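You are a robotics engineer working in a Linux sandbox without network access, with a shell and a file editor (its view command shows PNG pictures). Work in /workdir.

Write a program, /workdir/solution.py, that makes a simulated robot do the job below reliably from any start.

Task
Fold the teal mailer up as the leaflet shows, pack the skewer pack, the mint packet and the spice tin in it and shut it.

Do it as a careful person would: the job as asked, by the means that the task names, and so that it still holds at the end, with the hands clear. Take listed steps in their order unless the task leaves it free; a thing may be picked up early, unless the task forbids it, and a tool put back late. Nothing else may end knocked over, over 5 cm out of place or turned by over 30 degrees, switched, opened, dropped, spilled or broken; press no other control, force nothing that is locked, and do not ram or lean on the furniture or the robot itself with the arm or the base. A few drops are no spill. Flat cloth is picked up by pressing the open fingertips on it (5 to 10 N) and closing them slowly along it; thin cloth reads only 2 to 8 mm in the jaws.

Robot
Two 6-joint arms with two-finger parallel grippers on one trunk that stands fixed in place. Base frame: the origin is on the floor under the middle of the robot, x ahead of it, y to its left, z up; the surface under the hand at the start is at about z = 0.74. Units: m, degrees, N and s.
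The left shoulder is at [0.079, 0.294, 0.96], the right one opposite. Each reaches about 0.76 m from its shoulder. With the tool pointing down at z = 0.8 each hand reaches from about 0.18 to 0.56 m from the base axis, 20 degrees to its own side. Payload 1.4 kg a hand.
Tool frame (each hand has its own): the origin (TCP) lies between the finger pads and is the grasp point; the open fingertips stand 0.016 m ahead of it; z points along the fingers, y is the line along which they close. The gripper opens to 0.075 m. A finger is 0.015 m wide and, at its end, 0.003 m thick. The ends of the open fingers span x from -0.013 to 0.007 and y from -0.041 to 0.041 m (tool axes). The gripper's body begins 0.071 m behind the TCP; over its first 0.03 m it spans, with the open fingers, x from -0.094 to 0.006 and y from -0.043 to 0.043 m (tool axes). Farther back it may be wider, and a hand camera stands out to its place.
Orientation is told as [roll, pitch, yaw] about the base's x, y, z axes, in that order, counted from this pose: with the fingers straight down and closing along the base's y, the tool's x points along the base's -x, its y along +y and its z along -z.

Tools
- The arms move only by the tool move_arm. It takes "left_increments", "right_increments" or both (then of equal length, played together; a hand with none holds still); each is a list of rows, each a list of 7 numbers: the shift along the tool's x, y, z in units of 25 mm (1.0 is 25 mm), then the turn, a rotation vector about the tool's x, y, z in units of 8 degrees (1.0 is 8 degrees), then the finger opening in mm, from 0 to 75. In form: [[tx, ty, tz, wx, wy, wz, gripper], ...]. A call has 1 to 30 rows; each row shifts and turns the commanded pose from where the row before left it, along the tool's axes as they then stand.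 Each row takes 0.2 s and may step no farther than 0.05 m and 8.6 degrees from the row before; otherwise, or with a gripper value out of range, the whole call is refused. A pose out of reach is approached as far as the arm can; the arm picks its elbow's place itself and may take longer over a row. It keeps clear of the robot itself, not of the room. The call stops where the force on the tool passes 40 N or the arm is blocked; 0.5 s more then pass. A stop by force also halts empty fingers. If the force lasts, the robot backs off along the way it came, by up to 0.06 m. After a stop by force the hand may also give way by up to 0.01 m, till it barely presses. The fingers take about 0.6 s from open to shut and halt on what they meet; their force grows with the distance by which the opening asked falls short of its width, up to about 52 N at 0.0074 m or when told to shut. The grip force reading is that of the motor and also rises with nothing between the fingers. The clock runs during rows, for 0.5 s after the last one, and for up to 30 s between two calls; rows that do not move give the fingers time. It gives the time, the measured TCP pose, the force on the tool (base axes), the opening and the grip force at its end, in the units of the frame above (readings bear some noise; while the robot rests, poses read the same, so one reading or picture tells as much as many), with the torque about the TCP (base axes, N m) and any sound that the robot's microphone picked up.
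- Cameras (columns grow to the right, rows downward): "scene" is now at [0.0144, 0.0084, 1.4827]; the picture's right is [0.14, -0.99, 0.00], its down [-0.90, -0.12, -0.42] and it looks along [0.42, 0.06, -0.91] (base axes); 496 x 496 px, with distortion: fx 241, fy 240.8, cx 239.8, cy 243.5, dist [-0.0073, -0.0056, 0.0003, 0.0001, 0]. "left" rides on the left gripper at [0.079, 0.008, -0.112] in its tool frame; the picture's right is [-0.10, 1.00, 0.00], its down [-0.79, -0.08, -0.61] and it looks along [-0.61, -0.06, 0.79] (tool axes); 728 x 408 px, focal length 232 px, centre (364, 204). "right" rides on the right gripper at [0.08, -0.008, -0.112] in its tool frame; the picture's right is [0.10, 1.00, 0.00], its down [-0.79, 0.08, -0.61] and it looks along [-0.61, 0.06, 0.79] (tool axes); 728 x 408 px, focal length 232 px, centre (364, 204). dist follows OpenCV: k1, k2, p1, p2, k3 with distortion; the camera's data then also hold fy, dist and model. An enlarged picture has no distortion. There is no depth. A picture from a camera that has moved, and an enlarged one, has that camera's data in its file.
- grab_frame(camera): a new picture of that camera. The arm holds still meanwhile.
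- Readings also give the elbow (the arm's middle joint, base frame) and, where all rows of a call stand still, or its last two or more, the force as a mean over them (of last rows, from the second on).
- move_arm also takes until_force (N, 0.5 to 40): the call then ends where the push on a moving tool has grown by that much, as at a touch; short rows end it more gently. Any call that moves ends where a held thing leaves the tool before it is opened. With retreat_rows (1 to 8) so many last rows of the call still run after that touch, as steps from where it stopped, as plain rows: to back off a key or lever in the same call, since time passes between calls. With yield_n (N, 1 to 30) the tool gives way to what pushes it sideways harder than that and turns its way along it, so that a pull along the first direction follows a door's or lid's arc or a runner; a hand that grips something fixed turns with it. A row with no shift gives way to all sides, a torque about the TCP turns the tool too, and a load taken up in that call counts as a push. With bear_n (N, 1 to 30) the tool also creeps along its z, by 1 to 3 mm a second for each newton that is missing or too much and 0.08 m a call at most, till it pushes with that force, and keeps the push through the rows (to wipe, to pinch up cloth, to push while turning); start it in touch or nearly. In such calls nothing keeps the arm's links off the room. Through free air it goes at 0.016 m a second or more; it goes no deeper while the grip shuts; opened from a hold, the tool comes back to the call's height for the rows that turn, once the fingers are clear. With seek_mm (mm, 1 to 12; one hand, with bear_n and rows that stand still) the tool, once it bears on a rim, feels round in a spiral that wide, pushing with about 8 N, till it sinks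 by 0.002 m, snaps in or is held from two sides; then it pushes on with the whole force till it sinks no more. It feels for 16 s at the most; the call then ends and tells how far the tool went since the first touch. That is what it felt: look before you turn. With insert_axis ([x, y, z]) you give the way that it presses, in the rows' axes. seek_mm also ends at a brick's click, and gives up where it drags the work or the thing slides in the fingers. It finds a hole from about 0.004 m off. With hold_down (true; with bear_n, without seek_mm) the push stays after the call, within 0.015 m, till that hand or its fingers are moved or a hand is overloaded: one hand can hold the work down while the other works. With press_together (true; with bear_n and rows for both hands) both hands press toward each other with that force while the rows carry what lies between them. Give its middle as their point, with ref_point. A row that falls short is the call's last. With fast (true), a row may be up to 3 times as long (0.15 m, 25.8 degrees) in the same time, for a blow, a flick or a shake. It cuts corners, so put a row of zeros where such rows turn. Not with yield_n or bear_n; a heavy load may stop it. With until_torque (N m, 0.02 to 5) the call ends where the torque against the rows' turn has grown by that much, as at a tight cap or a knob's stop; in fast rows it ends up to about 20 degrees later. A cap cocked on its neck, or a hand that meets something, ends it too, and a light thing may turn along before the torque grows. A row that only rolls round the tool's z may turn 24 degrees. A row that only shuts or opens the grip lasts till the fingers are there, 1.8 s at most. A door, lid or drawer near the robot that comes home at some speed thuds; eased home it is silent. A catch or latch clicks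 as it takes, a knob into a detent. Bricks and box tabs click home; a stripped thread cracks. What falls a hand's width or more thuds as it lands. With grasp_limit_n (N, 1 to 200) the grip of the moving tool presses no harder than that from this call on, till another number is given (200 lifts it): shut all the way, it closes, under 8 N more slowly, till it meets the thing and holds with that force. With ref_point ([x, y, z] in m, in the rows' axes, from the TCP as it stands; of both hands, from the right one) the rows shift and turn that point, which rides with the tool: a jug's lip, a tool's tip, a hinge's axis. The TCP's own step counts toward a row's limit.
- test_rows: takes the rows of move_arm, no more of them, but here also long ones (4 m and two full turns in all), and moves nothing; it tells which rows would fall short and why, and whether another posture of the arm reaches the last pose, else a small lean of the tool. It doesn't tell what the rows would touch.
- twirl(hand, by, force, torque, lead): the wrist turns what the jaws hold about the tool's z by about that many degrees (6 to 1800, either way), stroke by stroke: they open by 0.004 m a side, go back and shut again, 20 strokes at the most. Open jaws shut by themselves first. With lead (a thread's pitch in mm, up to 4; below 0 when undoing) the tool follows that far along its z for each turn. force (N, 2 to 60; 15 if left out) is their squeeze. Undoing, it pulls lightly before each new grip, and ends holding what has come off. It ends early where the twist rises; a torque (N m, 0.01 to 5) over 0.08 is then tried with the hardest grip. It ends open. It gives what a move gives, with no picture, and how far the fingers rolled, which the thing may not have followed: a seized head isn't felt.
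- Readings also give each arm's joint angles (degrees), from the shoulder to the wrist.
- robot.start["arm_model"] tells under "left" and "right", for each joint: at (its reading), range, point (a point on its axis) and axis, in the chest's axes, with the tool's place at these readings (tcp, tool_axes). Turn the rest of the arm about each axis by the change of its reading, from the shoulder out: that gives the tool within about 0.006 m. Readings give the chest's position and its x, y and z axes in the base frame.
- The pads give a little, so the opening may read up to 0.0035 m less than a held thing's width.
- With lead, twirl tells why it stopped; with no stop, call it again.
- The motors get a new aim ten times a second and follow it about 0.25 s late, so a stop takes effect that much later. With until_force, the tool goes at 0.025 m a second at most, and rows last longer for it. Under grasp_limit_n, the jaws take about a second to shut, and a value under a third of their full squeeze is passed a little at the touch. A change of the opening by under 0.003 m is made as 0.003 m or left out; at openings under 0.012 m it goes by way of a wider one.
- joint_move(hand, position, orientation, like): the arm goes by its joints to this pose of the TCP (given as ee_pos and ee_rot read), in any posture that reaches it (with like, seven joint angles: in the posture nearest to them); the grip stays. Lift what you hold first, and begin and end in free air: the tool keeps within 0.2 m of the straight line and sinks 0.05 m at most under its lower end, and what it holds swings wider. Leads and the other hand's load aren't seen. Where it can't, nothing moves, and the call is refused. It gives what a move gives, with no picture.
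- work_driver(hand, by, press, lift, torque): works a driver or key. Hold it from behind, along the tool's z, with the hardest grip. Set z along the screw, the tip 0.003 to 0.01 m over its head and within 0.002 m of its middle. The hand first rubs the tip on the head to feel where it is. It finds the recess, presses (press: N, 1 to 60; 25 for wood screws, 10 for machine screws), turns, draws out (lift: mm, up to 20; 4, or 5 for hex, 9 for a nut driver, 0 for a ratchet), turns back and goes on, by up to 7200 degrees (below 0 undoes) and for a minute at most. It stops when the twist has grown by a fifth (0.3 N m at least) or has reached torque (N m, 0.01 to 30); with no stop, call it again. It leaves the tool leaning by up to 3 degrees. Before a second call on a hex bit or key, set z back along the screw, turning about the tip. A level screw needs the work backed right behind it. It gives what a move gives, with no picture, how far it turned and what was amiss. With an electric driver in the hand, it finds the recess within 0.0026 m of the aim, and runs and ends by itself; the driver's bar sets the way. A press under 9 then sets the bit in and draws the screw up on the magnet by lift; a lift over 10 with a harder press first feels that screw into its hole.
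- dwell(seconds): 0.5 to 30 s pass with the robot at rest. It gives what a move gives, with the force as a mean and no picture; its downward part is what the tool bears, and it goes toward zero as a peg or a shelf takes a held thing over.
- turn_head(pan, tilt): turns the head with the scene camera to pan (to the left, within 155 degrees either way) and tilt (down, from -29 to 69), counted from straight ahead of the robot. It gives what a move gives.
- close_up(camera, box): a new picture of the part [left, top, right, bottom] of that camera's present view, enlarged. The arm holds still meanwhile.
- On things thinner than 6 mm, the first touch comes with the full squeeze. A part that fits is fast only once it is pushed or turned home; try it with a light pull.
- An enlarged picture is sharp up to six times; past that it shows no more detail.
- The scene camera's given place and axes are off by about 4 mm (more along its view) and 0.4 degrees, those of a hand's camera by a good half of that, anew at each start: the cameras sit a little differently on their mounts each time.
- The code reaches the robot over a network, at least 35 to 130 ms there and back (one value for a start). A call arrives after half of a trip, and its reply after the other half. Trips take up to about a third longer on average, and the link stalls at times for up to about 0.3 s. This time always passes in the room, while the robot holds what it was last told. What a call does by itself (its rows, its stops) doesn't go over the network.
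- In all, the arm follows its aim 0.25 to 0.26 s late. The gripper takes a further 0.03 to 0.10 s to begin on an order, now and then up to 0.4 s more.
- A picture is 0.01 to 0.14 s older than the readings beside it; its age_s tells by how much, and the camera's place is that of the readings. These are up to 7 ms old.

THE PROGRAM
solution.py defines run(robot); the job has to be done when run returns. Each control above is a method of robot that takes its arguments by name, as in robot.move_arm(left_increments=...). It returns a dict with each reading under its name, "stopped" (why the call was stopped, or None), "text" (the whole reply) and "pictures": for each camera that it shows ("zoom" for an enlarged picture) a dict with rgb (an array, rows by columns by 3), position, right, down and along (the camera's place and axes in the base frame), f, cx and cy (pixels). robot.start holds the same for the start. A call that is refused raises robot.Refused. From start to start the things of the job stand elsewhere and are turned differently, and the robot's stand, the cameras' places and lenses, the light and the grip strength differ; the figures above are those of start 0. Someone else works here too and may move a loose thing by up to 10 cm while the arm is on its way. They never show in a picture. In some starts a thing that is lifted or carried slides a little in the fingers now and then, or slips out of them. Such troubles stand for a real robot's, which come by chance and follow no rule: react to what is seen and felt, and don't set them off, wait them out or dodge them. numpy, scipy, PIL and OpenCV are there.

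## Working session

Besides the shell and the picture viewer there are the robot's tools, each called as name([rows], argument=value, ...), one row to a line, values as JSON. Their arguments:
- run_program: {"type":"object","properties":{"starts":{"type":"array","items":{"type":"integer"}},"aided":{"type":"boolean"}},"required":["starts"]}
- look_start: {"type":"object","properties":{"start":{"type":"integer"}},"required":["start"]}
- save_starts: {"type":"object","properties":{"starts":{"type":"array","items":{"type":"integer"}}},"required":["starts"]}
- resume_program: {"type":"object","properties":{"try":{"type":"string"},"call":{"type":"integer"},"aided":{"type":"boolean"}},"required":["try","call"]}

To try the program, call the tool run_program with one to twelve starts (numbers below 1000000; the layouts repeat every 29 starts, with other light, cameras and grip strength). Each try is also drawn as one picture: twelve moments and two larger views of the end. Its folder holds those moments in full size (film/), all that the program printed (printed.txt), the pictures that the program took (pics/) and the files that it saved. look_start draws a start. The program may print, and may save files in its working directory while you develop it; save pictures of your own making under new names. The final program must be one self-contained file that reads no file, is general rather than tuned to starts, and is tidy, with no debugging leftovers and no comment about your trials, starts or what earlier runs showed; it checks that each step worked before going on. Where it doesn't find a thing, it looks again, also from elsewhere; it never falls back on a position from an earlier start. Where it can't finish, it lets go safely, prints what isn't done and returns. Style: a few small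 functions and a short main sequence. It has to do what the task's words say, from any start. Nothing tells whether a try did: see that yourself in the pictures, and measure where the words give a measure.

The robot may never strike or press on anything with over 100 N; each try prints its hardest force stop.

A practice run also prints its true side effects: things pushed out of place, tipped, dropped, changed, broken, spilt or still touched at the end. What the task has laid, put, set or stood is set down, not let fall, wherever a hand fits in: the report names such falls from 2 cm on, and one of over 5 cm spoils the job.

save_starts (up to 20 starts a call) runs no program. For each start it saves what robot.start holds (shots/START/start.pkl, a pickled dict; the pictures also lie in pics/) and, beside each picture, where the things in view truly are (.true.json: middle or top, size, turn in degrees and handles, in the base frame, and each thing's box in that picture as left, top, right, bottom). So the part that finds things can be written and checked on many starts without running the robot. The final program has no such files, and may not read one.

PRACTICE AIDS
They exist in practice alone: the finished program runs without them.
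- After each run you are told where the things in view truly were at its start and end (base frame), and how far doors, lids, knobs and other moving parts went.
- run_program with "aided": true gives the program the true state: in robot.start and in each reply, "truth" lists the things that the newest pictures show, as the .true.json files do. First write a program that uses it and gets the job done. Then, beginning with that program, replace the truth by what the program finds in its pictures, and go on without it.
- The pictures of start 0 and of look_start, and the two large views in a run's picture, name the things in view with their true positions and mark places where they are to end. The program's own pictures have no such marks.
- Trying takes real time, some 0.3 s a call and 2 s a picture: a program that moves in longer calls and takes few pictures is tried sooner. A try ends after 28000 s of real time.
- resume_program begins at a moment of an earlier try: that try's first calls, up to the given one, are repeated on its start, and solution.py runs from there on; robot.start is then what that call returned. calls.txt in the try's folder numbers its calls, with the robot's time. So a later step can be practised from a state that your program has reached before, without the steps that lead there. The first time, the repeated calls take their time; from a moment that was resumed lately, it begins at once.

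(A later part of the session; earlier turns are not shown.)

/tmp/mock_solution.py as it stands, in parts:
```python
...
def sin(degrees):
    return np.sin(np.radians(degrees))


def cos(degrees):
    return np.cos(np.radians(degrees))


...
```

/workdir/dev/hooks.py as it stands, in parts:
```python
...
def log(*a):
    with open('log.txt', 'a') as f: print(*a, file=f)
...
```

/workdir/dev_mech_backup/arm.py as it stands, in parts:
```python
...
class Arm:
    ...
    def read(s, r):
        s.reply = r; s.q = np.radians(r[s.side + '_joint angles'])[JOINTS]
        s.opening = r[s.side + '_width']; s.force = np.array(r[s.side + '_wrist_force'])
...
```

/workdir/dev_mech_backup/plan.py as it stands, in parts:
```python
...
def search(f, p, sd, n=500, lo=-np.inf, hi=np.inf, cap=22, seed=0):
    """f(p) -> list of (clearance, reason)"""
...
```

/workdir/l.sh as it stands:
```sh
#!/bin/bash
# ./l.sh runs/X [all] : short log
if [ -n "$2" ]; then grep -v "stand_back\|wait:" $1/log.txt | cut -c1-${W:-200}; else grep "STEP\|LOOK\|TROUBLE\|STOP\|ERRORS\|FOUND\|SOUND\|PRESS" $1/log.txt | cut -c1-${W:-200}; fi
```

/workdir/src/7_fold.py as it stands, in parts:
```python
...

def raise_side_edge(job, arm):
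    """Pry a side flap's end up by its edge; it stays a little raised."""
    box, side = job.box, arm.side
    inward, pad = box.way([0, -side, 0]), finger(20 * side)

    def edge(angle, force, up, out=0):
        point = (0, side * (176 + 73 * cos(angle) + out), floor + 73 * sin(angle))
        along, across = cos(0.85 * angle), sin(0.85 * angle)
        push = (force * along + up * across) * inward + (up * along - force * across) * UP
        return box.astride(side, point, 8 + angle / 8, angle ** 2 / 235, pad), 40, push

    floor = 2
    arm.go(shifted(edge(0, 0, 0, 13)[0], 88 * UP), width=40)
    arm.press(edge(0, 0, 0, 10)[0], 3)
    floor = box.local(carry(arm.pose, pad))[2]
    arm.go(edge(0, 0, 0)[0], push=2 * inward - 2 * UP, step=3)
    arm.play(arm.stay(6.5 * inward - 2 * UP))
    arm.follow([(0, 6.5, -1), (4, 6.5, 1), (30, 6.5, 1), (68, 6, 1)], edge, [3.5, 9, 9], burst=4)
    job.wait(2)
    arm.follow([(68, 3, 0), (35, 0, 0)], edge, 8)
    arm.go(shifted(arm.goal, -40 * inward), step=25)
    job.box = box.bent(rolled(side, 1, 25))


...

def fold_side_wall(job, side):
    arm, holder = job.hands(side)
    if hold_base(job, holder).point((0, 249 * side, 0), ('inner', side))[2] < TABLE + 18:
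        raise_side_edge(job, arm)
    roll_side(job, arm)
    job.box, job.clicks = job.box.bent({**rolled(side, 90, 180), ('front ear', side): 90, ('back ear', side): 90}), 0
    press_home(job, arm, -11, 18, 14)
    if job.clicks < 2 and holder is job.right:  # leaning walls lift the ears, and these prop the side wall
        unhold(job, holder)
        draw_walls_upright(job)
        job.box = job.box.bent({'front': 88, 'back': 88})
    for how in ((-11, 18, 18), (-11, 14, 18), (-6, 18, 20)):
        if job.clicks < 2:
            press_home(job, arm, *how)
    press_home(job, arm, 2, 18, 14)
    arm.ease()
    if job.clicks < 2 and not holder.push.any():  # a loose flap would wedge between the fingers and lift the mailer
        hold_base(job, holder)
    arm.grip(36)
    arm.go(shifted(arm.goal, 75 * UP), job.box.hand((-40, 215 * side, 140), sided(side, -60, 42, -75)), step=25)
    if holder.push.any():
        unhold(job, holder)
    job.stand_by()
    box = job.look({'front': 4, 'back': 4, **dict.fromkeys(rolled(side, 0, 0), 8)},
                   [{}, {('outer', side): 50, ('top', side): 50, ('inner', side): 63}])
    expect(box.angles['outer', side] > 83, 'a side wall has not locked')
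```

run_program(starts=[0,3,6,9,13,14,23,24], aided=true)

```text
start 0: the program ran to its end; ended at 231 s after 155 calls; force stops 0; side effects: none; picture: runs/080_start0/film.png
truly, at the start (base frame, m): teal mailer middle [0.424, 0.016, 0.741], turned -90.0 degrees; skewer pack middle [0.3, -0.295, 0.748], turned -112.0 degrees; teal mailer inside top [0.428, 0.016, 0.743], turned -90.0 degrees; mint packet middle [0.284, 0.262, 0.748], turned -157.0 degrees; spice tin middle [0.228, 0.411, 0.748], turned -64.0 degrees; teal mailer left front ear middle [0.329, 0.144, 0.741], turned to -0.0 degrees (shut 90.0, open 0.0); teal mailer front wall middle [0.327, 0.017, 0.741], turned to 0.0 degrees (shut 90.0, open 0.0); teal mailer right front ear middle [0.327, -0.111, 0.741], turned to -0.0 degrees (shut 90.0, open 0.0); teal mailer left wall top middle [0.425, 0.194, 0.741], turned to 0.0 degrees (shut 90.0, open 0.0); teal mailer left inner wall middle [0.425, 0.232, 0.741], turned to 0.0 degrees (shut 90.0, open 0.0); teal mailer left outer wall middle [0.425, 0.155, 0.741], turned to 0.0 degrees (shut 90.0, open 0.0); teal mailer right outer wall middle [0.423, -0.123, 0.741], turned to 0.0 degrees (shut 90.0, open 0.0); teal mailer right wall top middle [0.423, -0.162, 0.741], turned to 0.0 degrees (shut 90.0, open 0.0); teal mailer left back ear middle [0.52, 0.143, 0.741], turned to 0.0 degrees (shut 90.0, open 0.0); teal mailer right inner wall middle [0.422, -0.2, 0.741], turned to 0.0 degrees (shut 90.0, open 0.0); teal mailer right back ear middle [0.519, -0.112, 0.741], turned to 0.0 degrees (shut 90.0, open 0.0)
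truly, at the end (base frame, m): teal mailer middle [0.424, 0.016, 0.741], turned -90.0 degrees; skewer pack middle [0.304, -0.43, 0.748], turned -113.0 degrees; teal mailer inside top [0.428, 0.016, 0.743], turned -90.0 degrees; mint packet middle [0.389, 0.407, 0.748], turned -156.0 degrees; spice tin middle [0.282, 0.47, 0.748], turned -64.0 degrees; linen caddy middle [0.405, 0.785, 0.76], turned -90.0 degrees
truly, parts that move: teal mailer left front ear turns from 90 (shut) to 0 (open) degrees: -0 at the start, -0 to -0 on the way, -0 at the end; teal mailer front wall turns from 90 (shut) to 0 (open) degrees: 0 at the start, 0 to 0 on the way, 0 at the end; teal mailer right front ear turns from 90 (shut) to 0 (open) degrees: -0 at the start, -0 to -0 on the way, -0 at the end; teal mailer left wall top turns from 90 (shut) to 0 (open) degrees: 0 at the start, 0 to 0 on the way, 0 at the end; teal mailer left inner wall turns from 90 (shut) to 0 (open) degrees: 0 at the start, 0 to 0 on the way, 0 at the end; teal mailer left outer wall turns from 90 (shut) to 0 (open) degrees: 0 at the start, 0 to 0 on the way, 0 at the end; teal mailer right outer wall turns from 90 (shut) to 0 (open) degrees: 0 at the start, 0 to 0 on the way, 0 at the end; teal mailer right wall top turns from 90 (shut) to 0 (open) degrees: 0 at the start, 0 to 0 on the way, 0 at the end
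the spice tin does not go out of the way
Not done: make room, fold the front wall, fold the back wall, centre the mailer, fold the left ears, fold the right ears, square the walls up, lock the left wall, lock the right wall, pack the skewer pack, pack the mint packet, pack the spice tin, fold the tuck flap, fold the left wing, fold the right wing, shut the lid

start 3: the program ran to its end; ended at 822 s after 579 calls; force stops 0; side effects: none; picture: runs/080_start3/film.png
truly, at the start (base frame, m): teal mailer middle [0.454, 0.123, 0.741], turned -147.0 degrees; skewer pack middle [0.453, -0.275, 0.748], turned 40.0 degrees; teal mailer inside top [0.456, 0.12, 0.743], turned -147.0 degrees; mint packet middle [0.371, 0.418, 0.748], turned -121.0 degrees; spice tin middle [0.523, 0.49, 0.748], turned 145.0 degrees; teal mailer right inner wall middle [0.273, 0.005, 0.741], turned to -0.0 degrees (shut 90.0, open 0.0); teal mailer right wall top middle [0.305, 0.026, 0.741], turned to -0.0 degrees (shut 90.0, open 0.0); teal mailer right outer wall middle [0.337, 0.047, 0.741], turned to -0.0 degrees (shut 90.0, open 0.0); teal mailer right back ear middle [0.4, -0.027, 0.741], turned to 0.0 degrees (shut 90.0, open 0.0); teal mailer right front ear middle [0.294, 0.133, 0.741], turned to -0.0 degrees (shut 90.0, open 0.0); teal mailer right lid wing middle [0.46, -0.103, 0.741], turned to 0.0 degrees (shut 90.0, open 0.0); teal mailer front wall middle [0.4, 0.204, 0.741], turned to 0.0 degrees (shut 90.0, open 0.0); teal mailer back wall middle [0.507, 0.042, 0.741], turned to -0.0 degrees (shut 90.0, open 0.0); teal mailer left front ear middle [0.508, 0.273, 0.741], turned to -0.0 degrees (shut 90.0, open 0.0); teal mailer lid middle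 [0.559, -0.037, 0.741], turned to -0.0 degrees (shut 90.0, open 0.0); teal mailer left outer wall middle [0.57, 0.2, 0.741], turned to 0.0 degrees (shut 90.0, open 0.0)
truly, at the end (base frame, m): teal mailer middle [0.439, 0.001, 0.741], turned -92.0 degrees; skewer pack middle [0.441, -0.003, 0.751], turned 79.0 degrees; teal mailer inside top [0.443, 0.001, 0.743], turned -92.0 degrees; mint packet middle [0.438, 0.001, 0.767], turned 97.0 degrees; spice tin middle [0.444, 0.509, 0.748], turned 145.0 degrees
truly, parts that move: teal mailer right inner wall turns from 90 (shut) to 0 (open) degrees: -0 at the start, -0.1 to 108.6 on the way, 94 at the end; teal mailer right wall top turns from 90 (shut) to 0 (open) degrees: -0 at the start, -0.4 to 99.5 on the way, 85.4 at the end; teal mailer right outer wall turns from 90 (shut) to 0 (open) degrees: -0 at the start, -0 to 90.4 on the way, 89.6 at the end; teal mailer right back ear turns from 90 (shut) to 0 (open) degrees: 0 at the start, -16.3 to 157.5 on the way, 89.5 at the end; teal mailer right front ear turns from 90 (shut) to 0 (open) degrees: -0 at the start, -6.2 to 159.9 on the way, 89.5 at the end; teal mailer right lid wing turns from 90 (shut) to 0 (open) degrees: 0 at the start, 0 to 0.1 on the way, 0.1 at the end; teal mailer front wall turns from 90 (shut) to 0 (open) degrees: 0 at the start, -0.1 to 138.8 on the way, 89.1 at the end; teal mailer back wall turns from 90 (shut) to 0 (open) degrees: -0 at the start, -0 to 143.6 on the way, 89.3 at the end
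the mint packet is not in the mailer
Not done: pack the mint packet, pack the spice tin, fold the tuck flap, fold the left wing, fold the right wing, shut the lid

start 6: the program ran to its end; ended at 227 s after 173 calls; force stops 1, the hardest at 40 N; side effects: none; picture: runs/080_start6/film.png
truly, at the start (base frame, m): teal mailer middle [0.46, -0.041, 0.741], turned 80.0 degrees; skewer pack middle [0.382, -0.5, 0.748], turned -1.0 degrees; teal mailer inside top [0.456, -0.041, 0.743], turned 80.0 degrees; mint packet middle [0.421, 0.279, 0.748], turned -42.0 degrees; spice tin middle [0.278, 0.358, 0.748], turned 36.0 degrees; teal mailer left back ear middle [0.343, -0.149, 0.741], turned to 0.0 degrees (shut 90.0, open 0.0); teal mailer right back ear middle [0.389, 0.102, 0.741], turned to 0.0 degrees (shut 90.0, open 0.0); teal mailer left outer wall middle [0.435, -0.178, 0.741], turned to 0.0 degrees (shut 90.0, open 0.0); teal mailer left wall top middle [0.428, -0.216, 0.741], turned to 0.0 degrees (shut 90.0, open 0.0); teal mailer right lid wing middle [0.292, 0.11, 0.741], turned to 0.0 degrees (shut 90.0, open 0.0); teal mailer left inner wall middle [0.421, -0.254, 0.741], turned to 0.0 degrees (shut 90.0, open 0.0); teal mailer left lid wing middle [0.249, -0.123, 0.741], turned to 0.0 degrees (shut 90.0, open 0.0); teal mailer back wall middle [0.365, -0.024, 0.741], turned to -0.0 degrees (shut 90.0, open 0.0); teal mailer right wall top middle [0.492, 0.134, 0.741], turned to 0.0 degrees (shut 90.0, open 0.0); teal mailer right inner wall middle [0.499, 0.171, 0.741], turned to 0.0 degrees (shut 90.0, open 0.0); teal mailer right outer wall middle [0.485, 0.095, 0.741], turned to 0.0 degrees (shut 90.0, open 0.0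)
truly, at the end (base frame, m): teal mailer middle [0.498, -0.037, 0.742], turned -28.0 degrees; skewer pack middle [0.382, -0.5, 0.748], turned -1.0 degrees; teal mailer inside top [0.499, -0.033, 0.743], turned -28.0 degrees; mint packet middle [0.417, 0.4, 0.748], turned -41.0 degrees; spice tin middle [0.273, 0.443, 0.748], turned 37.0 degrees
truly, parts that move: teal mailer left back ear turns from 90 (shut) to 0 (open) degrees: 0 at the start, 0 to 0.2 on the way, 0.2 at the end; teal mailer right back ear turns from 90 (shut) to 0 (open) degrees: 0 at the start, 0 to 0.1 on the way, 0.1 at the end; teal mailer left outer wall turns from 90 (shut) to 0 (open) degrees: 0 at the start, -0.1 to 0 on the way, 0 at the end; teal mailer left wall top turns from 90 (shut) to 0 (open) degrees: 0 at the start, -0.1 to 0.2 on the way, -0.1 at the end; teal mailer right lid wing turns from 90 (shut) to 0 (open) degrees: 0 at the start, 0 to 0.2 on the way, 0.2 at the end; teal mailer left inner wall turns from 90 (shut) to 0 (open) degrees: 0 at the start, 0 to 0.1 on the way, 0.1 at the end; teal mailer left lid wing turns from 90 (shut) to 0 (open) degrees: 0 at the start, 0 to 0.3 on the way, 0.3 at the end; teal mailer back wall turns from 90 (shut) to 0 (open) degrees: -0 at the start, -0 to -0 on the way, 0 at the end
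the arm stopped: stopped in row 5 (left hand): the force on the tool passed its limit at 40 N (the readings are from after the stop); the commanded pose is now the measured one
Not done: make room, fold the front wall, fold the back wall, centre the mailer, fold the left ears, fold the right ears, square the walls up, lock the left wall, lock the right wall, pack the skewer pack, pack the mint packet, pack the spice tin, fold the tuck flap, fold the left wing, fold the right wing, shut the lid

start 9: the program ran to its end; ended at 286 s after 219 calls; force stops 1, the hardest at 40 N; side effects: none; picture: runs/080_start9/film.png
truly, at the start (base frame, m): teal mailer middle [0.476, 0.097, 0.741], turned -56.0 degrees; skewer pack middle [0.321, -0.259, 0.748], turned -145.0 degrees; teal mailer inside top [0.479, 0.099, 0.743], turned -56.0 degrees; mint packet middle [0.425, 0.354, 0.748], turned 98.0 degrees; spice tin middle [0.381, 0.456, 0.748], turned 173.0 degrees; teal mailer left inner wall middle [0.354, 0.275, 0.741], turned to 0.0 degrees (shut 90.0, open 0.0); teal mailer left wall top middle [0.376, 0.244, 0.741], turned to 0.0 degrees (shut 90.0, open 0.0); teal mailer left outer wall middle [0.398, 0.212, 0.741], turned to 0.0 degrees (shut 90.0, open 0.0); teal mailer left front ear middle [0.325, 0.148, 0.741], turned to -0.0 degrees (shut 90.0, open 0.0); teal mailer left back ear middle [0.483, 0.256, 0.741], turned to 0.0 degrees (shut 90.0, open 0.0); teal mailer front wall middle [0.396, 0.042, 0.741], turned to 0.0 degrees (shut 90.0, open 0.0); teal mailer right front ear middle [0.468, -0.063, 0.741], turned to 0.0 degrees (shut 90.0, open 0.0); teal mailer back wall middle [0.556, 0.151, 0.741], turned to 0.0 degrees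 (shut 90.0, open 0.0); teal mailer left lid wing middle [0.568, 0.303, 0.741], turned to 0.0 degrees (shut 90.0, open 0.0); teal mailer right outer wall middle [0.554, -0.018, 0.741], turned to 0.0 degrees (shut 90.0, open 0.0); teal mailer lid middle [0.635, 0.205, 0.741], turned to 0.0 degrees (shut 90.0, open 0.0)
truly, at the end (base frame, m): teal mailer middle [0.437, 0.059, 0.742], turned -80.0 degrees; skewer pack middle [0.394, -0.406, 0.748], turned -157.0 degrees; teal mailer inside top [0.44, 0.06, 0.743], turned -80.0 degrees; mint packet middle [0.497, 0.463, 0.748], turned 100.0 degrees; spice tin middle [0.381, 0.456, 0.748], turned 173.0 degrees; teal mailer left inner wall middle [0.398, 0.271, 0.742], turned to 0.1 degrees (shut 90.0, open 0.0)
truly, parts that move: teal mailer left inner wall turns from 90 (shut) to 0 (open) degrees: 0 at the start, 0 to 0.2 on the way, 0.1 at the end; teal mailer left wall top turns from 90 (shut) to 0 (open) degrees: 0 at the start, -0.1 to 0.3 on the way, 0.3 at the end; teal mailer left outer wall turns from 90 (shut) to 0 (open) degrees: 0 at the start, -0.1 to 0 on the way, -0 at the end; teal mailer left front ear turns from 90 (shut) to 0 (open) degrees: -0 at the start, -0 to 0.1 on the way, 0.1 at the end; teal mailer left back ear turns from 90 (shut) to 0 (open) degrees: 0 at the start, 0 to 0 on the way, 0 at the end; teal mailer front wall turns from 90 (shut) to 0 (open) degrees: 0 at the start, -0.1 to 0.2 on the way, 0.2 at the end; teal mailer right front ear turns from 90 (shut) to 0 (open) degrees: 0 at the start, 0 to 0.1 on the way, 0.1 at the end; teal mailer back wall turns from 90 (shut) to 0 (open) degrees: 0 at the start, -0.1 to 0 on the way, -0 at the end
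the arm stopped: stopped in row 5 (right hand): the force on the tool passed its limit at 40 N (the readings are from after the stop); the commanded pose is now the measured one
Not done: make room, fold the front wall, fold the back wall, centre the mailer, fold the left ears, fold the right ears, square the walls up, lock the left wall, lock the right wall, pack the skewer pack, pack the mint packet, pack the spice tin, fold the tuck flap, fold the left wing, fold the right wing, shut the lid

start 13: the program ran to its end; ended at 668 s after 479 calls; force stops 0; side effects: none; picture: runs/080_start13/film.png
truly, at the start (base frame, m): teal mailer middle [0.302, -0.024, 0.741], turned -89.0 degrees; skewer pack middle [0.345, -0.396, 0.748], turned -73.0 degrees; teal mailer inside top [0.306, -0.024, 0.743], turned -89.0 degrees; mint packet middle [0.34, 0.386, 0.748], turned -125.0 degrees; spice tin middle [0.46, 0.239, 0.748], turned 15.0 degrees; teal mailer right back ear middle [0.4, -0.15, 0.741], turned to 0.0 degrees (shut 90.0, open 0.0); teal mailer left inner wall middle [0.298, 0.192, 0.741], turned to 0.0 degrees (shut 90.0, open 0.0); teal mailer right outer wall middle [0.305, -0.163, 0.741], turned to 0.0 degrees (shut 90.0, open 0.0); teal mailer left wall top middle [0.299, 0.154, 0.741], turned to 0.0 degrees (shut 90.0, open 0.0); teal mailer right wall top middle [0.305, -0.202, 0.741], turned to 0.0 degrees (shut 90.0, open 0.0); teal mailer left outer wall middle [0.3, 0.115, 0.741], turned to 0.0 degrees (shut 90.0, open 0.0); teal mailer right inner wall middle [0.306, -0.24, 0.741], turned to 0.0 degrees (shut 90.0, open 0.0); teal mailer left back ear middle [0.395, 0.105, 0.741], turned to 0.0 degrees (shut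 90.0, open 0.0); teal mailer right lid wing middle [0.497, -0.139, 0.741], turned to 0.0 degrees (shut 90.0, open 0.0); teal mailer back wall middle [0.399, -0.022, 0.741], turned to -0.0 degrees (shut 90.0, open 0.0); teal mailer right front ear middle [0.209, -0.153, 0.741], turned to -0.0 degrees (shut 90.0, open 0.0)
truly, at the end (base frame, m): teal mailer middle [0.413, -0.009, 0.741], turned -91.0 degrees; skewer pack middle [0.341, -0.436, 0.748], turned -74.0 degrees; teal mailer inside top [0.417, -0.009, 0.743], turned -91.0 degrees; mint packet middle [0.343, 0.412, 0.748], turned -124.0 degrees; spice tin middle [0.473, 0.389, 0.748], turned 16.0 degrees
truly, parts that move: teal mailer right back ear turns from 90 (shut) to 0 (open) degrees: 0 at the start, -16.5 to 155.8 on the way, 86.6 at the end; teal mailer left inner wall turns from 90 (shut) to 0 (open) degrees: 0 at the start, -0.2 to 7.5 on the way, -0.1 at the end; teal mailer right outer wall turns from 90 (shut) to 0 (open) degrees: 0 at the start, 0 to 1.8 on the way, 0.1 at the end; teal mailer left wall top turns from 90 (shut) to 0 (open) degrees: 0 at the start, -0.4 to 7.7 on the way, 0 at the end; teal mailer right wall top turns from 90 (shut) to 0 (open) degrees: 0 at the start, -0.1 to 0 on the way, -0.1 at the end; teal mailer left outer wall turns from 90 (shut) to 0 (open) degrees: 0 at the start, 0 to 5.6 on the way, 0.3 at the end; teal mailer right inner wall turns from 90 (shut) to 0 (open) degrees: 0 at the start, -0.1 to 0.1 on the way, -0.1 at the end; teal mailer left back ear turns from 90 (shut) to 0 (open) degrees: 0 at the start, -16.5 to 153.9 on the way, 86.4 at the end
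a side wall has not locked
Not done: lock the left wall, lock the right wall, pack the skewer pack, pack the mint packet, pack the spice tin, fold the tuck flap, fold the left wing, fold the right wing, shut the lid

start 14: the program ran to its end; ended at 818 s after 538 calls; force stops 1, the hardest at 40 N; side effects: none; picture: runs/080_start14/film.png
truly, at the start (base frame, m): teal mailer middle [0.544, 0.289, 0.741], turned 144.0 degrees; skewer pack middle [0.434, -0.202, 0.748], turned 96.0 degrees; teal mailer inside top [0.541, 0.286, 0.743], turned 144.0 degrees; mint packet middle [0.662, 0.565, 0.748], turned 73.0 degrees; spice tin middle [0.466, 0.577, 0.748], turned -54.0 degrees; teal mailer tuck flap middle [0.375, 0.06, 0.741], turned to -0.0 degrees (shut 90.0, open 0.0); teal mailer right lid wing middle [0.334, 0.204, 0.741], turned to 0.0 degrees (shut 90.0, open 0.0); teal mailer lid middle [0.43, 0.134, 0.741], turned to -0.0 degrees (shut 90.0, open 0.0); teal mailer right back ear middle [0.384, 0.288, 0.741], turned to 0.0 degrees (shut 90.0, open 0.0); teal mailer right inner wall middle [0.37, 0.417, 0.741], turned to 0.0 degrees (shut 90.0, open 0.0); teal mailer right wall top middle [0.401, 0.395, 0.741], turned to 0.0 degrees (shut 90.0, open 0.0); teal mailer left lid wing middle [0.525, 0.064, 0.741], turned to 0.0 degrees (shut 90.0, open 0.0); teal mailer right outer wall middle [0.432, 0.372, 0.741], turned to 0.0 degrees (shut 90.0, open 0.0); teal mailer back wall middle [0.486, 0.211, 0.741], turned to -0.0 degrees (shut 90.0, open 0.0); teal mailer right front ear middle [0.498, 0.442, 0.741], turned to -0.0 degrees (shut 90.0, open 0.0); teal mailer left back ear middle [0.59, 0.136, 0.741], turned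 to 0.0 degrees (shut 90.0, open 0.0)
truly, at the end (base frame, m): teal mailer middle [0.435, 0.001, 0.741], turned -92.0 degrees; skewer pack middle [0.423, -0.388, 0.748], turned 95.0 degrees; teal mailer inside top [0.439, 0.001, 0.743], turned -92.0 degrees; mint packet middle [0.489, 0.442, 0.748], turned 73.0 degrees; spice tin middle [0.399, 0.55, 0.748], turned -52.0 degrees
truly, parts that move: teal mailer tuck flap turns from 90 (shut) to 0 (open) degrees: -0 at the start, -0 to 0.3 on the way, 0.2 at the end; teal mailer right lid wing turns from 90 (shut) to 0 (open) degrees: 0 at the start, 0 to 0.3 on the way, 0.2 at the end; teal mailer lid turns from 90 (shut) to 0 (open) degrees: -0 at the start, -3.8 to 8.5 on the way, 0.3 at the end; teal mailer right back ear turns from 90 (shut) to 0 (open) degrees: 0 at the start, -18.5 to 159.9 on the way, 91.9 at the end; teal mailer right inner wall turns from 90 (shut) to 0 (open) degrees: 0 at the start, -0.1 to 0.1 on the way, 0.1 at the end; teal mailer right wall top turns from 90 (shut) to 0 (open) degrees: 0 at the start, -0.3 to 0.3 on the way, -0.2 at the end; teal mailer left lid wing turns from 90 (shut) to 0 (open) degrees: 0 at the start, 0 to 29 on the way, 13.5 at the end; teal mailer right outer wall turns from 90 (shut) to 0 (open) degrees: 0 at the start, 0 to 2.3 on the way, 0.2 at the end
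joint_move was refused: it found no way there; nothing moved
the arm stopped: stopped in row 6 (right hand): the force on the tool passed its limit at 40 N (the readings are from after the stop); the commanded pose is now the measured one
joint_move was refused: it found no way there; nothing moved
joint_move was refused: it found no way there; nothing moved
Not done: lock the left wall, lock the right wall, pack the skewer pack, pack the mint packet, pack the spice tin, fold the tuck flap, fold the left wing, fold the right wing, shut the lid

start 23: the program ran to its end; ended at 924 s after 667 calls; force stops 1, the hardest at 40 N; side effects: none; picture: runs/080_start23/film.png
truly, at the start (base frame, m): teal mailer middle [0.488, 0.293, 0.741], turned 179.0 degrees; skewer pack middle [0.474, -0.168, 0.748], turned 47.0 degrees; teal mailer inside top [0.488, 0.289, 0.743], turned 179.0 degrees; mint packet middle [0.507, 0.525, 0.748], turned 98.0 degrees; spice tin middle [0.307, 0.529, 0.748], turned -102.0 degrees; teal mailer right front ear middle [0.362, 0.391, 0.741], turned to -0.0 degrees (shut 90.0, open 0.0); teal mailer right lid wing middle [0.366, 0.102, 0.741], turned to 0.0 degrees (shut 90.0, open 0.0); teal mailer right wall top middle [0.31, 0.296, 0.741], turned to 0.0 degrees (shut 90.0, open 0.0); teal mailer right inner wall middle [0.272, 0.297, 0.741], turned to 0.0 degrees (shut 90.0, open 0.0); teal mailer right outer wall middle [0.349, 0.295, 0.741], turned to -0.0 degrees (shut 90.0, open 0.0); teal mailer right back ear middle [0.358, 0.199, 0.741], turned to 0.0 degrees (shut 90.0, open 0.0); teal mailer tuck flap middle [0.483, 0.009, 0.741], turned to -0.0 degrees (shut 90.0, open 0.0); teal mailer front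 wall middle [0.49, 0.389, 0.741], turned to 0.0 degrees (shut 90.0, open 0.0); teal mailer lid middle [0.484, 0.1, 0.741], turned to -0.0 degrees (shut 90.0, open 0.0); teal mailer back wall middle [0.486, 0.196, 0.741], turned to -0.0 degrees (shut 90.0, open 0.0); teal mailer left front ear middle [0.617, 0.386, 0.741], turned to -0.0 degrees (shut 90.0, open 0.0)
truly, at the end (base frame, m): teal mailer middle [0.417, 0.026, 0.741], turned -94.0 degrees; skewer pack middle [0.417, 0.019, 0.751], turned 77.0 degrees; teal mailer inside top [0.421, 0.026, 0.743], turned -94.0 degrees; mint packet middle [0.416, 0.535, 0.748], turned 98.0 degrees; spice tin middle [0.307, 0.529, 0.748], turned -102.0 degrees
truly, parts that move: teal mailer right front ear turns from 90 (shut) to 0 (open) degrees: -0 at the start, -17.6 to 158.6 on the way, 89.5 at the end; teal mailer right lid wing turns from 90 (shut) to 0 (open) degrees: 0 at the start, 0 to 0.2 on the way, 0.1 at the end; teal mailer right wall top turns from 90 (shut) to 0 (open) degrees: 0 at the start, -0.1 to 99.2 on the way, 93.9 at the end; teal mailer right inner wall turns from 90 (shut) to 0 (open) degrees: 0 at the start, -0.1 to 99 on the way, 85.5 at the end; teal mailer right outer wall turns from 90 (shut) to 0 (open) degrees: -0 at the start, -0 to 90.4 on the way, 89.6 at the end; teal mailer right back ear turns from 90 (shut) to 0 (open) degrees: 0 at the start, -13.3 to 158.3 on the way, 89.5 at the end; teal mailer tuck flap turns from 90 (shut) to 0 (open) degrees: -0 at the start, -0 to 0.3 on the way, 0.2 at the end; teal mailer front wall turns from 90 (shut) to 0 (open) degrees: 0 at the start, -0.1 to 144.2 on the way, 89 at the end
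the fingers missed the skewer pack
Not done: pack the skewer pack, pack the mint packet, pack the spice tin, fold the tuck flap, fold the left wing, fold the right wing, shut the lid

start 24: the program ran to its end; ended at 956 s after 644 calls; force stops 0; side effects: none; picture: runs/080_start24/film.png
truly, at the start (base frame, m): teal mailer middle [0.553, -0.102, 0.741], turned 64.0 degrees; skewer pack middle [0.492, -0.446, 0.748], turned 2.0 degrees; teal mailer inside top [0.55, -0.1, 0.743], turned 64.0 degrees; mint packet middle [0.609, 0.277, 0.748], turned 82.0 degrees; spice tin middle [0.461, 0.35, 0.748], turned -156.0 degrees; teal mailer tuck flap middle [0.297, 0.021, 0.741], turned to -0.0 degrees (shut 90.0, open 0.0); teal mailer right lid wing middle [0.431, 0.089, 0.741], turned to 0.0 degrees (shut 90.0, open 0.0); teal mailer lid middle [0.38, -0.019, 0.741], turned to -0.0 degrees (shut 90.0, open 0.0); teal mailer right back ear middle [0.522, 0.055, 0.741], turned to 0.0 degrees (shut 90.0, open 0.0); teal mailer back wall middle [0.466, -0.06, 0.741], turned to -0.0 degrees (shut 90.0, open 0.0); teal mailer left lid wing middle [0.328, -0.125, 0.741], turned to 0.0 degrees (shut 90.0, open 0.0); teal mailer left inner wall middle [0.46, -0.297, 0.741], turned to 0.0 degrees (shut 90.0, open 0.0); teal mailer left back ear middle [0.412, -0.175, 0.741], turned to 0.0 degrees (shut 90.0, open 0.0); teal mailer right outer wall middle [0.614, 0.024, 0.741], turned to 0.0 degrees (shut 90.0, open 0.0); teal mailer right wall top middle [0.63, 0.059, 0.741], turned to 0.0 degrees (shut 90.0, open 0.0); teal mailer right inner wall middle [0.647, 0.093, 0.741], turned to 0.0 degrees (shut 90.0, open 0.0)
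truly, at the end (base frame, m): teal mailer middle [0.411, -0.017, 0.741], turned -91.0 degrees; skewer pack middle [0.408, -0.023, 0.751], turned 80.0 degrees; teal mailer inside top [0.415, -0.017, 0.743], turned -91.0 degrees; mint packet middle [0.41, -0.012, 0.767], turned -82.0 degrees; spice tin middle [0.501, 0.399, 0.748], turned -110.0 degrees; teal mailer right inner wall middle [0.407, -0.233, 0.742], turned to -0.4 degrees (shut 90.0, open 0.0)
truly, parts that move: teal mailer tuck flap turns from 90 (shut) to 0 (open) degrees: -0 at the start, -0 to 0.3 on the way, 0.2 at the end; teal mailer right lid wing turns from 90 (shut) to 0 (open) degrees: 0 at the start, 0 to 0.3 on the way, 0.2 at the end; teal mailer lid turns from 90 (shut) to 0 (open) degrees: -0 at the start, -3.3 to 10.8 on the way, -0.2 at the end; teal mailer right back ear turns from 90 (shut) to 0 (open) degrees: 0 at the start, -20.1 to 154.9 on the way, 74.3 at the end; teal mailer back wall turns from 90 (shut) to 0 (open) degrees: -0 at the start, -0 to 145.1 on the way, 89.2 at the end; teal mailer left lid wing turns from 90 (shut) to 0 (open) degrees: 0 at the start, 0 to 29.3 on the way, 9.7 at the end; teal mailer left inner wall turns from 90 (shut) to 0 (open) degrees: 0 at the start, 0 to 109.5 on the way, 96.3 at the end; teal mailer left back ear turns from 90 (shut) to 0 (open) degrees: 0 at the start, -20.1 to 158.9 on the way, 89.5 at the end
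the mint packet is not in the mailer
Not done: pack the mint packet, pack the spice tin, fold the tuck flap, fold the left wing, fold the right wing, shut the lid
```

```bash
cd /workdir; for s in 0 6 9; do echo == $s; ./l.sh runs/080_start$s | tail -9; done; grep -B8 -A1 STOP runs/080_start6/log.txt | cut -c1-200;  grep -B8 -A1 STOP runs/080_start9/log.txt | cut -c1-200
```

```text
== 0
64 FOUND skewer pack [ 305.  -295.6   68.2]
64 FOUND mint packet [291.1 259.5  22.9]
64 FOUND spice tin [235.2 406.7 115. ]
96 FOUND skewer pack [ 310.1 -431.2   66.2]
121 FOUND mint packet [349.  337.2  24. ]
142 FOUND mint packet [395.6 404.4  24.2]
162 FOUND spice tin [249.6 418.  115. ]
181 FOUND spice tin [260.1 430.7 117.1]
200 FOUND spice tin [272.3 440.7 116.4]
== 6
94 FOUND mint packet [422.4 403.2 139.5]
116 FOUND spice tin [277.7 445.4  36.8]
116 LOOK bring:1013<make_room:1027 [466.2 -37.6 169.7] d6,3,0  | 
151 LOOK bring:1019<make_room:1027 [419.7 -85.5  94.8] d6,4,0  | 
151 LOOK bring:1013<make_room:1027 [419.6 -85.4  94.8] d6,4,0  | 
189 LOOK bring:1019<make_room:1027 [512.8 -51.7  66. ] d6,3,0  | 
189 LOOK bring:1013<make_room:1027 [512.7 -51.7  66. ] d6,3,0  | 
  210 slide:906<bring:1017 L p55,225,4 e-159,61,2 w0 F-3,4,1 R p-83,-29,7 e-10,-197,5 w0 F-9,-3,1 | x=498 y=-37 yaw=62  STOP stopped in row 5 (left hand): the force on the tool passed its limit at 40 
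TROUBLE the arm stopped: stopped in row 5 (left hand): the force on the tool passed its limit at 40 N (the readings are from after the stop); the commanded pose is now the measured one slide:906<bring
== 9
170 LOOK bring:1019<make_room:1027 [466.9  76.1  24.4] d-4,2,0  | 
190 FOUND mint packet [489.7 465.8 100.7]
190 LOOK bring:1013<make_room:1027 [467.   76.1  24.4] d-4,2,0  | 
220 LOOK bring:1019<make_room:1027 [458.9  65.3  18.8] d-4,2,1  | 
220 LOOK bring:1013<make_room:1027 [458.9  65.3  18.8] d-4,2,1  | 
249 LOOK bring:1019<make_room:1027 [441.5  60.2  12.9] d-5,2,1  | 
249 LOOK bring:1013<make_room:1027 [441.5  60.2  12.8] d-5,2,1  | 
  270 slide:906<bring:1017 L p-38,156,2 e4,-5,0 w0 F-2,0,1 R p-93,-225,-1 e8,-10,-3 w0 F-6,-1,1 | x=437 yaw=10  STOP stopped in row 5 (right hand): the force on the tool passed its limit at 40 N (the 
TROUBLE the arm stopped: stopped in row 5 (right hand): the force on the tool passed its limit at 40 N (the readings are from after the stop); the commanded pose is now the measured one slide:906<brin
  200 reach:259<press:272 L p26,211,16 e1,1,0 w0 F0,-2,4 |
  201 reach:259<press:272 L p26,209,16 e1,-1,0 w0 F0,0,3 |
  203 press:273<slide:901 L p26,209,4 e1,-1,2 w0 F-1,-1,11 |
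  204 reach:249<press:272 R p-96,-46,13 e-1,4,-3 w0 F-1,0,2 |
  205 reach:259<press:272 R p-93,-51,14 e2,-1,-2 w0 F10,4,-2 |
  206 reach:259<press:272 R p-95,-51,14 e0,-1,-2 w0 F0,1,-5 |
  207 reach:259<press:272 R p-96,-50,16 e-1,0,0 w0 F0,1,-5 |
  209 press:273<slide:901 R p-95,-52,3 e0,-2,1 w0 F-4,0,10 |
  210 slide:906<bring:1017 L p55,225,4 e-159,61,2 w0 F-3,4,1 R p-83,-29,7 e-10,-197,5 w0 F-9,-3,1 | x=498 y=-37 yaw=62  STOP stopped in row 5 (left hand): the force on the tool passed its limit at 40 
  211 relax:368<slide:906 |
  259 reach:259<press:272 L p-35,151,15 e0,1,-1 w0 F7,-2,-3 |
  262 press:273<slide:901 L p-36,151,2 e-1,1,0 w0 F2,0,11 |
  263 reach:249<press:272 R p-34,-229,18 e1,1,2 w0 F0,1,2 |
  264 reach:259<press:272 R p-30,-230,17 e5,0,1 w0 F9,2,-1 |
  265 reach:259<press:272 R p-38,-230,15 e-3,0,-1 w0 F7,2,-3 |
  266 reach:259<press:272 R p-35,-230,18 e0,0,2 w0 F-2,1,-4 |
  266 reach:259<press:272 R p-33,-229,17 e2,1,1 w0 F9,3,-3 |
  268 press:273<slide:901 R p-35,-229,0 e0,1,-2 w0 F1,0,9 |
  270 slide:906<bring:1017 L p-38,156,2 e4,-5,0 w0 F-2,0,1 R p-93,-225,-1 e8,-10,-3 w0 F-6,-1,1 | x=437 yaw=10  STOP stopped in row 5 (right hand): the force on the tool passed its limit at 40 N (the 
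  271 relax:368<slide:906 |
```

```bash
cd /workdir; cat > dev/s1.py <<'E'
import re,sys,numpy as np
for d in sys.argv[1:]:
    L=open(d+'/log.txt').read().splitlines(); box=None; st={}; en=None
    def W(b,p):
        c,s=np.cos(np.radians(b[2])),np.sin(np.radians(b[2])); return b[:2]+[c*p[0]-s*p[1],s*p[0]+c*p[1]]
    def Lc(b,p):
        c,s=np.cos(np.radians(b[2])),np.sin(np.radians(b[2])); q=p-b[:2]; return np.array([c*q[0]+s*q[1],-s*q[0]+c*q[1]])
    for l in L:
        P={h:np.array(eval(p),float) for h,p in re.findall(r' ([LR]) p(\S+)',l)}
        if 'LOOK' in l:
            nb=np.array([float(v) for v in re.search(r'\[(.*?)\]',l)[1].split()])
            if en and len(en)==2:
                print(d[-7:],l.split()[0],f'turn {nb[2]-box[2]:5.0f}',*[f"{h} {st[h][:2].astype(int)} way {np.linalg.norm(en[h]-st[h]):4.0f} slip {np.linalg.norm(Lc(nb,W(box,en[h]))-st[h][:2]):4.0f} |" for h in 'LR'])
            box=nb; en=None
        elif 'press' in l and '<slide' in l: st.update(P)
        elif re.search(r' slide:\d+<bring',l) and len(P)==2 and max(p[2] for p in P.values())<20: en=P
E
python3 dev/s1.py runs/080_start*; grep "slide" runs/080_start0/log.txt | grep -v "reach" | tail -22 | cut -c1-150
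```

```text
start13 140 turn    -4 L [-17 151] way  109 slip   15 | R [ -14 -230] way  120 slip   52 |
start13 187 turn     2 L [-34 150] way   20 slip    3 | R [ -33 -230] way   60 slip   33 |
start13 360 turn    -0 L [-36 231] way   29 slip   12 | R [ -34 -229] way   21 slip    7 |
start14 188 turn    35 L [ -95 -110] way  188 slip   51 | R [284  10] way  200 slip   35 |
start14 279 turn    63 L [-53 112] way  311 slip  124 | R [164 -92] way  248 slip   42 |
start14 311 turn    20 L [-33 170] way  134 slip   45 | R [  26 -208] way  121 slip   35 |
start14 340 turn     5 L [-38 152] way   37 slip   12 | R [ -34 -230] way   38 slip   13 |
start14 536 turn     3 L [-33 230] way   17 slip    7 | R [ -36 -232] way   28 slip   11 |
start23 160 turn    43 L [-97 124] way  310 slip  176 | R [144 -50] way  100 slip   16 |
start23 198 turn    41 L [-35 211] way  265 slip   80 | R [  84 -131] way  141 slip   24 |
start23 226 turn     9 L [-36 149] way   61 slip   19 | R [ -33 -230] way   53 slip   18 |
start23 252 turn     2 L [-34 150] way   19 slip    7 | R [ -34 -230] way   18 slip    7 |
start23 434 turn    -4 L [-34 231] way  111 slip   38 | R [ -33 -229] way   89 slip   24 |
start23 460 turn    -1 L [-35 230] way   34 slip   15 | R [ -34 -231] way   26 slip    9 |
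start24 202 turn   -57 L [204 -11] way  211 slip   58 | R [-74  70] way  233 slip  117 |
start24 242 turn   -51 L [166  91] way  181 slip   73 | R [-74 -67] way  243 slip  118 |
start24 276 turn   -39 L [ 44 150] way  125 slip   22 | R [ -38 -128] way  157 slip   36 |
start24 302 turn    -5 L [-33 151] way   31 slip    7 | R [ -39 -231] way   52 slip   22 |
_start3 149 turn    47 L [-96 130] way  220 slip   55 | R [  25 -170] way  223 slip   32 |
_start3 177 turn     7 L [-33 150] way   44 slip   19 | R [ -14 -229] way   40 slip   14 |
_start3 204 turn     3 L [-36 149] way   16 slip    6 | R [ -34 -229] way   17 slip    6 |
_start6 151 turn   -75 L [185 -71] way  215 slip   39 | R [-75  89] way  225 slip   59 |
_start6 189 turn   -29 L [104  90] way  216 slip   50 | R [-115  -90] way  205 slip  233 |
_start9 170 turn   -10 L [ 27 209] way   41 slip    9 | R [ -93 -131] way  140 slip  106 |
_start9 220 turn    -6 L [ 27 209] way   16 slip    3 | R [ -96 -131] way  116 slip   92 |
_start9 249 turn    -6 L [ 26 232] way    9 slip    2 | R [ -93 -130] way   93 slip   60 |
  137 lift:281<slide:908 L p-35,387,117 e11,2,2 w0 F-2,-1,-2 |
  142 stand_back:802<slide:909 L p-286,530,219 e1,1,0 w0 F0,0,-5 R p-272,-551,220 e0,0,1 w0 F-1,3,-1 |
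  147 slide:899<park:939 L p-197,392,126 e-1,0,0 w0 F6,3,0 |
  153 press:273<slide:901 L p-197,391,14 e-1,0,-2 w0 F1,2,8 |
  155 slide:906<park:939 L p-129,455,17 e23,11,1 w0 F-4,-3,1 | spx=243 spy=421
  157 lift:281<slide:908 L p-143,448,117 e9,4,1 w0 F-1,-1,-2 |
  162 stand_back:802<slide:909 L p-286,528,224 e1,0,6 w0 F-1,-4,-3 R p-272,-552,220 e-1,-1,1 w0 F-2,2,-1 |
  167 slide:899<park:939 L p-181,402,127 e2,0,1 w0 F6,3,0 |
  172 press:273<slide:901 L p-179,403,15 e3,1,-1 w0 F2,0,7 |
  174 slide:906<park:939 L p-132,456,17 e20,12,1 w0 F-4,-4,2 | spx=256 spy=435
  176 lift:281<slide:908 L p-149,447,118 e3,2,2 w0 F0,-3,-3 | spx=253
  181 stand_back:802<slide:909 L p-287,528,223 e0,-1,4 w0 F-2,-6,-4 R p-272,-552,220 e-1,-1,1 w0 F-1,1,0 |
  186 slide:899<park:939 L p-169,417,128 e3,2,2 w0 F6,3,1 |
  191 press:273<slide:901 L p-171,414,15 e1,-1,-1 w0 F0,1,7 |
  193 slide:906<park:939 L p-135,455,18 e17,11,2 w0 F-4,-4,2 | spx=266 spy=444
  195 lift:281<slide:908 L p-144,449,119 e8,5,3 w0 F0,-2,-3 |
  200 stand_back:802<slide:909 L p-287,527,222 e0,-2,4 w0 F-1,-4,-3 R p-272,-552,220 e-1,-1,1 w0 F0,1,-1 |
  205 slide:899<park:939 L p-159,425,126 e1,0,0 w0 F6,2,1 |
  210 press:273<slide:901 L p-160,424,15 e0,-1,-1 w0 F-1,1,8 |
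  211 slide:906<park:939 L p-144,453,15 e8,8,-1 w0 F-4,-4,4 | spx=282 spy=471
  214 lift:281<slide:908 L p-144,450,118 e8,6,2 w0 F0,-2,-3 |
  219 stand_back:802<slide:909 L p-287,528,223 e0,-1,5 w0 F-2,-5,-4 R p-272,-552,220 e-1,-1,1 w0 F0,2,0 |
```

```bash
cd /workdir; for s in 13 14; do echo == $s; awk '/STEP 9/{f=1} f' runs/080_start$s/log.txt | grep -v "reach:\|stand_b" | sed -n 4,26p | sed 's/raise_side_edge/rse/g; s/fold_side_wall/fsw/g' | cut -c1-150; done; echo == 24; awk '/STEP 10/{f=1} /STEP 11/{f=0} f' runs/080_start24/log.txt | grep -v "reach:\|stand_b" | sed 's/raise_side_edge/rse/g; s/fold_side_wall/fsw/g' | cut -c1-170 | sed -n '4,24p;$p'
```

```text
== 13
  551 press:273<hold:1046 R p4,-45,2 e-4,-1,-3 w0 F-1,0,17 |
551 LOOK hold:1047<hold_base:1282 [424.7  -5.8  -0.4] d11,4,0 front=87 back=83 lFE=94 lBE=92 lW=10 rFE=94 rBE=87 | 
  553 rse:1236<fsw:1288 L p7,236,92 e7,-6,-1 w40 F-8,1,-1 |
  559 press:273<rse:1237 L p2,241,3 e2,1,-1 w40 F-1,0,4 |
  561 rse:1239<fsw:1288 L p1,227,4 e1,-3,0 w40 F-7,4,3 |
  562 rse:1240<fsw:1288 L p2,225,4 e2,-4,1 w40 F-8,7,3 |
  563 follow:306<rse:1241 L p2,225,17 e2,-3,0 w40 F7,4,-4 | lO=2 lT=3 lI=2
  564 follow:306<rse:1241 L p2,221,33 e2,-2,-1 w40 F9,4,-2 | lT=8 lI=8
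  566 follow:306<rse:1241 L p0,193,50 e0,-22,1 w40 F9,0,-2 | lT=0 lI=0
  567 follow:306<rse:1241 L p-6,182,62 e-6,-21,-1 w40 F8,0,-2 |
  568 follow:306<rse:1241 L p-12,174,68 e-12,-14,-4 w40 F9,0,-2 |
  569 follow:306<rse:1241 L p-13,172,69 e-13,-13,-5 w40 F8,0,-2 |
  572 wait:338<rse:1242 |
  573 follow:306<rse:1243 L p0,213,48 e0,-3,1 w40 F-8,0,1 |
  574 rse:1244<fsw:1288 L p2,257,49 e2,0,2 w40 F7,0,-3 |
  576 roll_side:1267<fsw:1289 L p12,259,36 e-6,0,-5 w0 F0,0,4 |
  582 roll_side:1269<fsw:1289 L p15,218,16 e-3,-1,0 w0 F1,2,4 |
  584 follow:306<glide:312 L p20,201,67 e2,1,6 w10 F4,2,-4 |
  586 follow:306<glide:312 L p17,171,79 e-1,1,0 w50 F1,3,5 |
  588 follow:306<glide:312 L p16,128,80 e-2,0,-1 w75 F-4,2,5 |
  590 follow:306<glide:312 L p16,85,71 e-2,1,0 w75 F-3,3,5 |
  591 follow:306<glide:312 L p19,77,62 e1,-2,5 w63 F-1,2,-5 | back=82
  593 follow:306<glide:312 L p5,91,27 e-13,5,-14 w42 F-5,6,2 |
== 14
  744 press:273<hold:1046 R p4,-44,4 e-4,0,-1 w0 F0,-1,22 |
744 LOOK hold:1047<hold_base:1282 [428.4   2.4  -1.6] d-7,2,-1 front=86 back=84 lFE=97 lBE=94 lW=12 rFE=91 rBE=92 | 
  746 rse:1236<fsw:1288 L p2,238,90 e2,-5,-2 w40 F-9,1,-1 |
  753 press:273<rse:1237 L p1,239,2 e1,0,-3 w40 F-4,0,6 |
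  755 rse:1239<fsw:1288 L p1,231,2 e1,2,0 w40 F-10,5,5 |
  756 rse:1240<fsw:1288 L p2,225,3 e2,-4,0 w40 F-9,8,6 |
  757 follow:306<rse:1241 L p2,226,14 e2,-2,-2 w40 F9,3,-4 | lO=2 lT=2 lI=2
  759 follow:306<rse:1241 L p2,223,28 e2,-1,-4 w40 F9,5,-2 | lT=7 lI=7
  760 follow:306<rse:1241 L p2,217,44 e2,2,-3 w40 F10,6,-1 | lO=4 lT=13 lI=12
  762 follow:306<rse:1241 L p1,206,58 e1,4,-3 w40 F9,5,0 | lO=0 lT=28 lI=16
  763 follow:306<rse:1241 L p1,193,71 e1,4,0 w40 F7,4,2 | lT=43
  764 follow:306<rse:1241 L p1,187,74 e1,3,2 w40 F6,5,4 | lT=48
  767 wait:338<rse:1242 |
  768 follow:306<rse:1243 L p1,219,45 e1,3,0 w40 F-8,0,0 | lT=24 lI=5
  769 rse:1244<fsw:1288 L p2,257,45 e2,1,-1 w40 F-6,0,1 |
  772 roll_side:1267<fsw:1289 L p10,258,33 e-8,-1,-8 w0 F0,0,2 |
  776 roll_side:1269<fsw:1289 L p20,219,17 e2,0,0 w0 F4,2,-5 | lO=2 lT=29
  778 follow:306<glide:312 L p21,202,59 e3,1,-3 w9 F5,2,-7 | lO=16 lT=37 lI=9
  780 follow:306<glide:312 L p20,173,77 e2,3,-2 w50 F1,4,3 | lO=41 lT=40
  782 follow:306<glide:312 L p21,127,84 e3,-1,3 w75 F0,2,5 | lO=68 lI=11
  784 follow:306<glide:312 L p22,85,76 e4,1,5 w75 F-5,4,6 | lO=91
  787 follow:306<glide:312 L p27,79,67 e9,-1,10 w62 F-1,2,-3 | lFE=98 lBE=96 lT=66 lI=15
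  789 follow:306<glide:312 L p27,83,47 e9,-3,6 w40 F-5,5,5 | lFE=95 lBE=94 lT=89 lI=42
== 24
  778 press:273<hold:1046 L p5,47,4 e-3,3,-1 w0 F-1,1,23 |
778 LOOK hold:1047<hold_base:1282 [414.1 -17.3  -0.3] d-2,0,0 front=90 back=88 lFE=90 lBE=90 lW=8 lO=89 lT=90(84) lI=89(96) rFE=86 rBE=82 | 
  780 rse:1236<fsw:1288 R p4,-236,95 e4,6,2 w40 F-8,0,0 |
  786 press:273<rse:1237 R p-1,-239,2 e-1,0,-3 w40 F-1,0,3 |
  787 rse:1239<fsw:1288 R p-2,-226,2 e-2,3,0 w40 F-1,-2,4 |
  788 rse:1240<fsw:1288 R p-2,-225,2 e-2,4,0 w40 F2,-7,4 |
  789 follow:306<rse:1241 R p-1,-224,13 e-1,4,-2 w40 F7,-4,-4 | rO=2 rT=2 rI=2
  791 follow:306<rse:1241 R p-1,-222,31 e-1,2,-1 w40 F8,-4,-2 | rT=8 rI=8
  792 follow:306<rse:1241 R p-1,-216,45 e-1,-1,-3 w40 F8,-5,-1 | rO=5 rT=12 rI=11
  794 follow:306<rse:1241 R p-9,-184,59 e-9,19,-2 w40 F8,0,-1 | rO=0 rT=0 rI=0
  795 follow:306<rse:1241 R p-14,-176,65 e-14,12,-5 w40 F8,-1,-1 |
  796 follow:306<rse:1241 R p-16,-173,66 e-16,11,-7 w40 F7,-1,-2 |
  798 wait:338<rse:1242 |
  800 follow:306<rse:1243 R p-3,-215,45 e-3,2,0 w40 F-9,2,1 |
  801 rse:1244<fsw:1288 R p1,-258,46 e1,-2,1 w40 F-9,0,1 |
  804 roll_side:1267<fsw:1289 R p12,-260,36 e-6,-1,-5 w0 F0,-1,3 | yaw=-1
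  809 roll_side:1269<fsw:1289 R p17,-219,17 e-1,0,0 w0 F1,-3,3 |
  812 follow:306<glide:312 R p20,-200,62 e2,0,0 w10 F2,-2,-4 |
  814 follow:306<glide:312 R p17,-172,79 e-1,-2,0 w50 F3,-3,3 |
  815 follow:306<glide:312 R p15,-127,81 e-3,1,0 w74 F1,-2,4 |
  817 follow:306<glide:312 R p16,-86,71 e-2,-1,0 w74 F-4,-3,5 | rBE=86
852 LOOK fsw:1308 [414.7 -17.6  -0.7] d-2,-1,0 front=92 back=88 lFE=90 lBE=90 lW=9 lO=89 lT=90(83) lI=89(96) rFE=87(78) rBE=89(74) rO=87(0) rT=91(-0) rI=91(-0) | 
```

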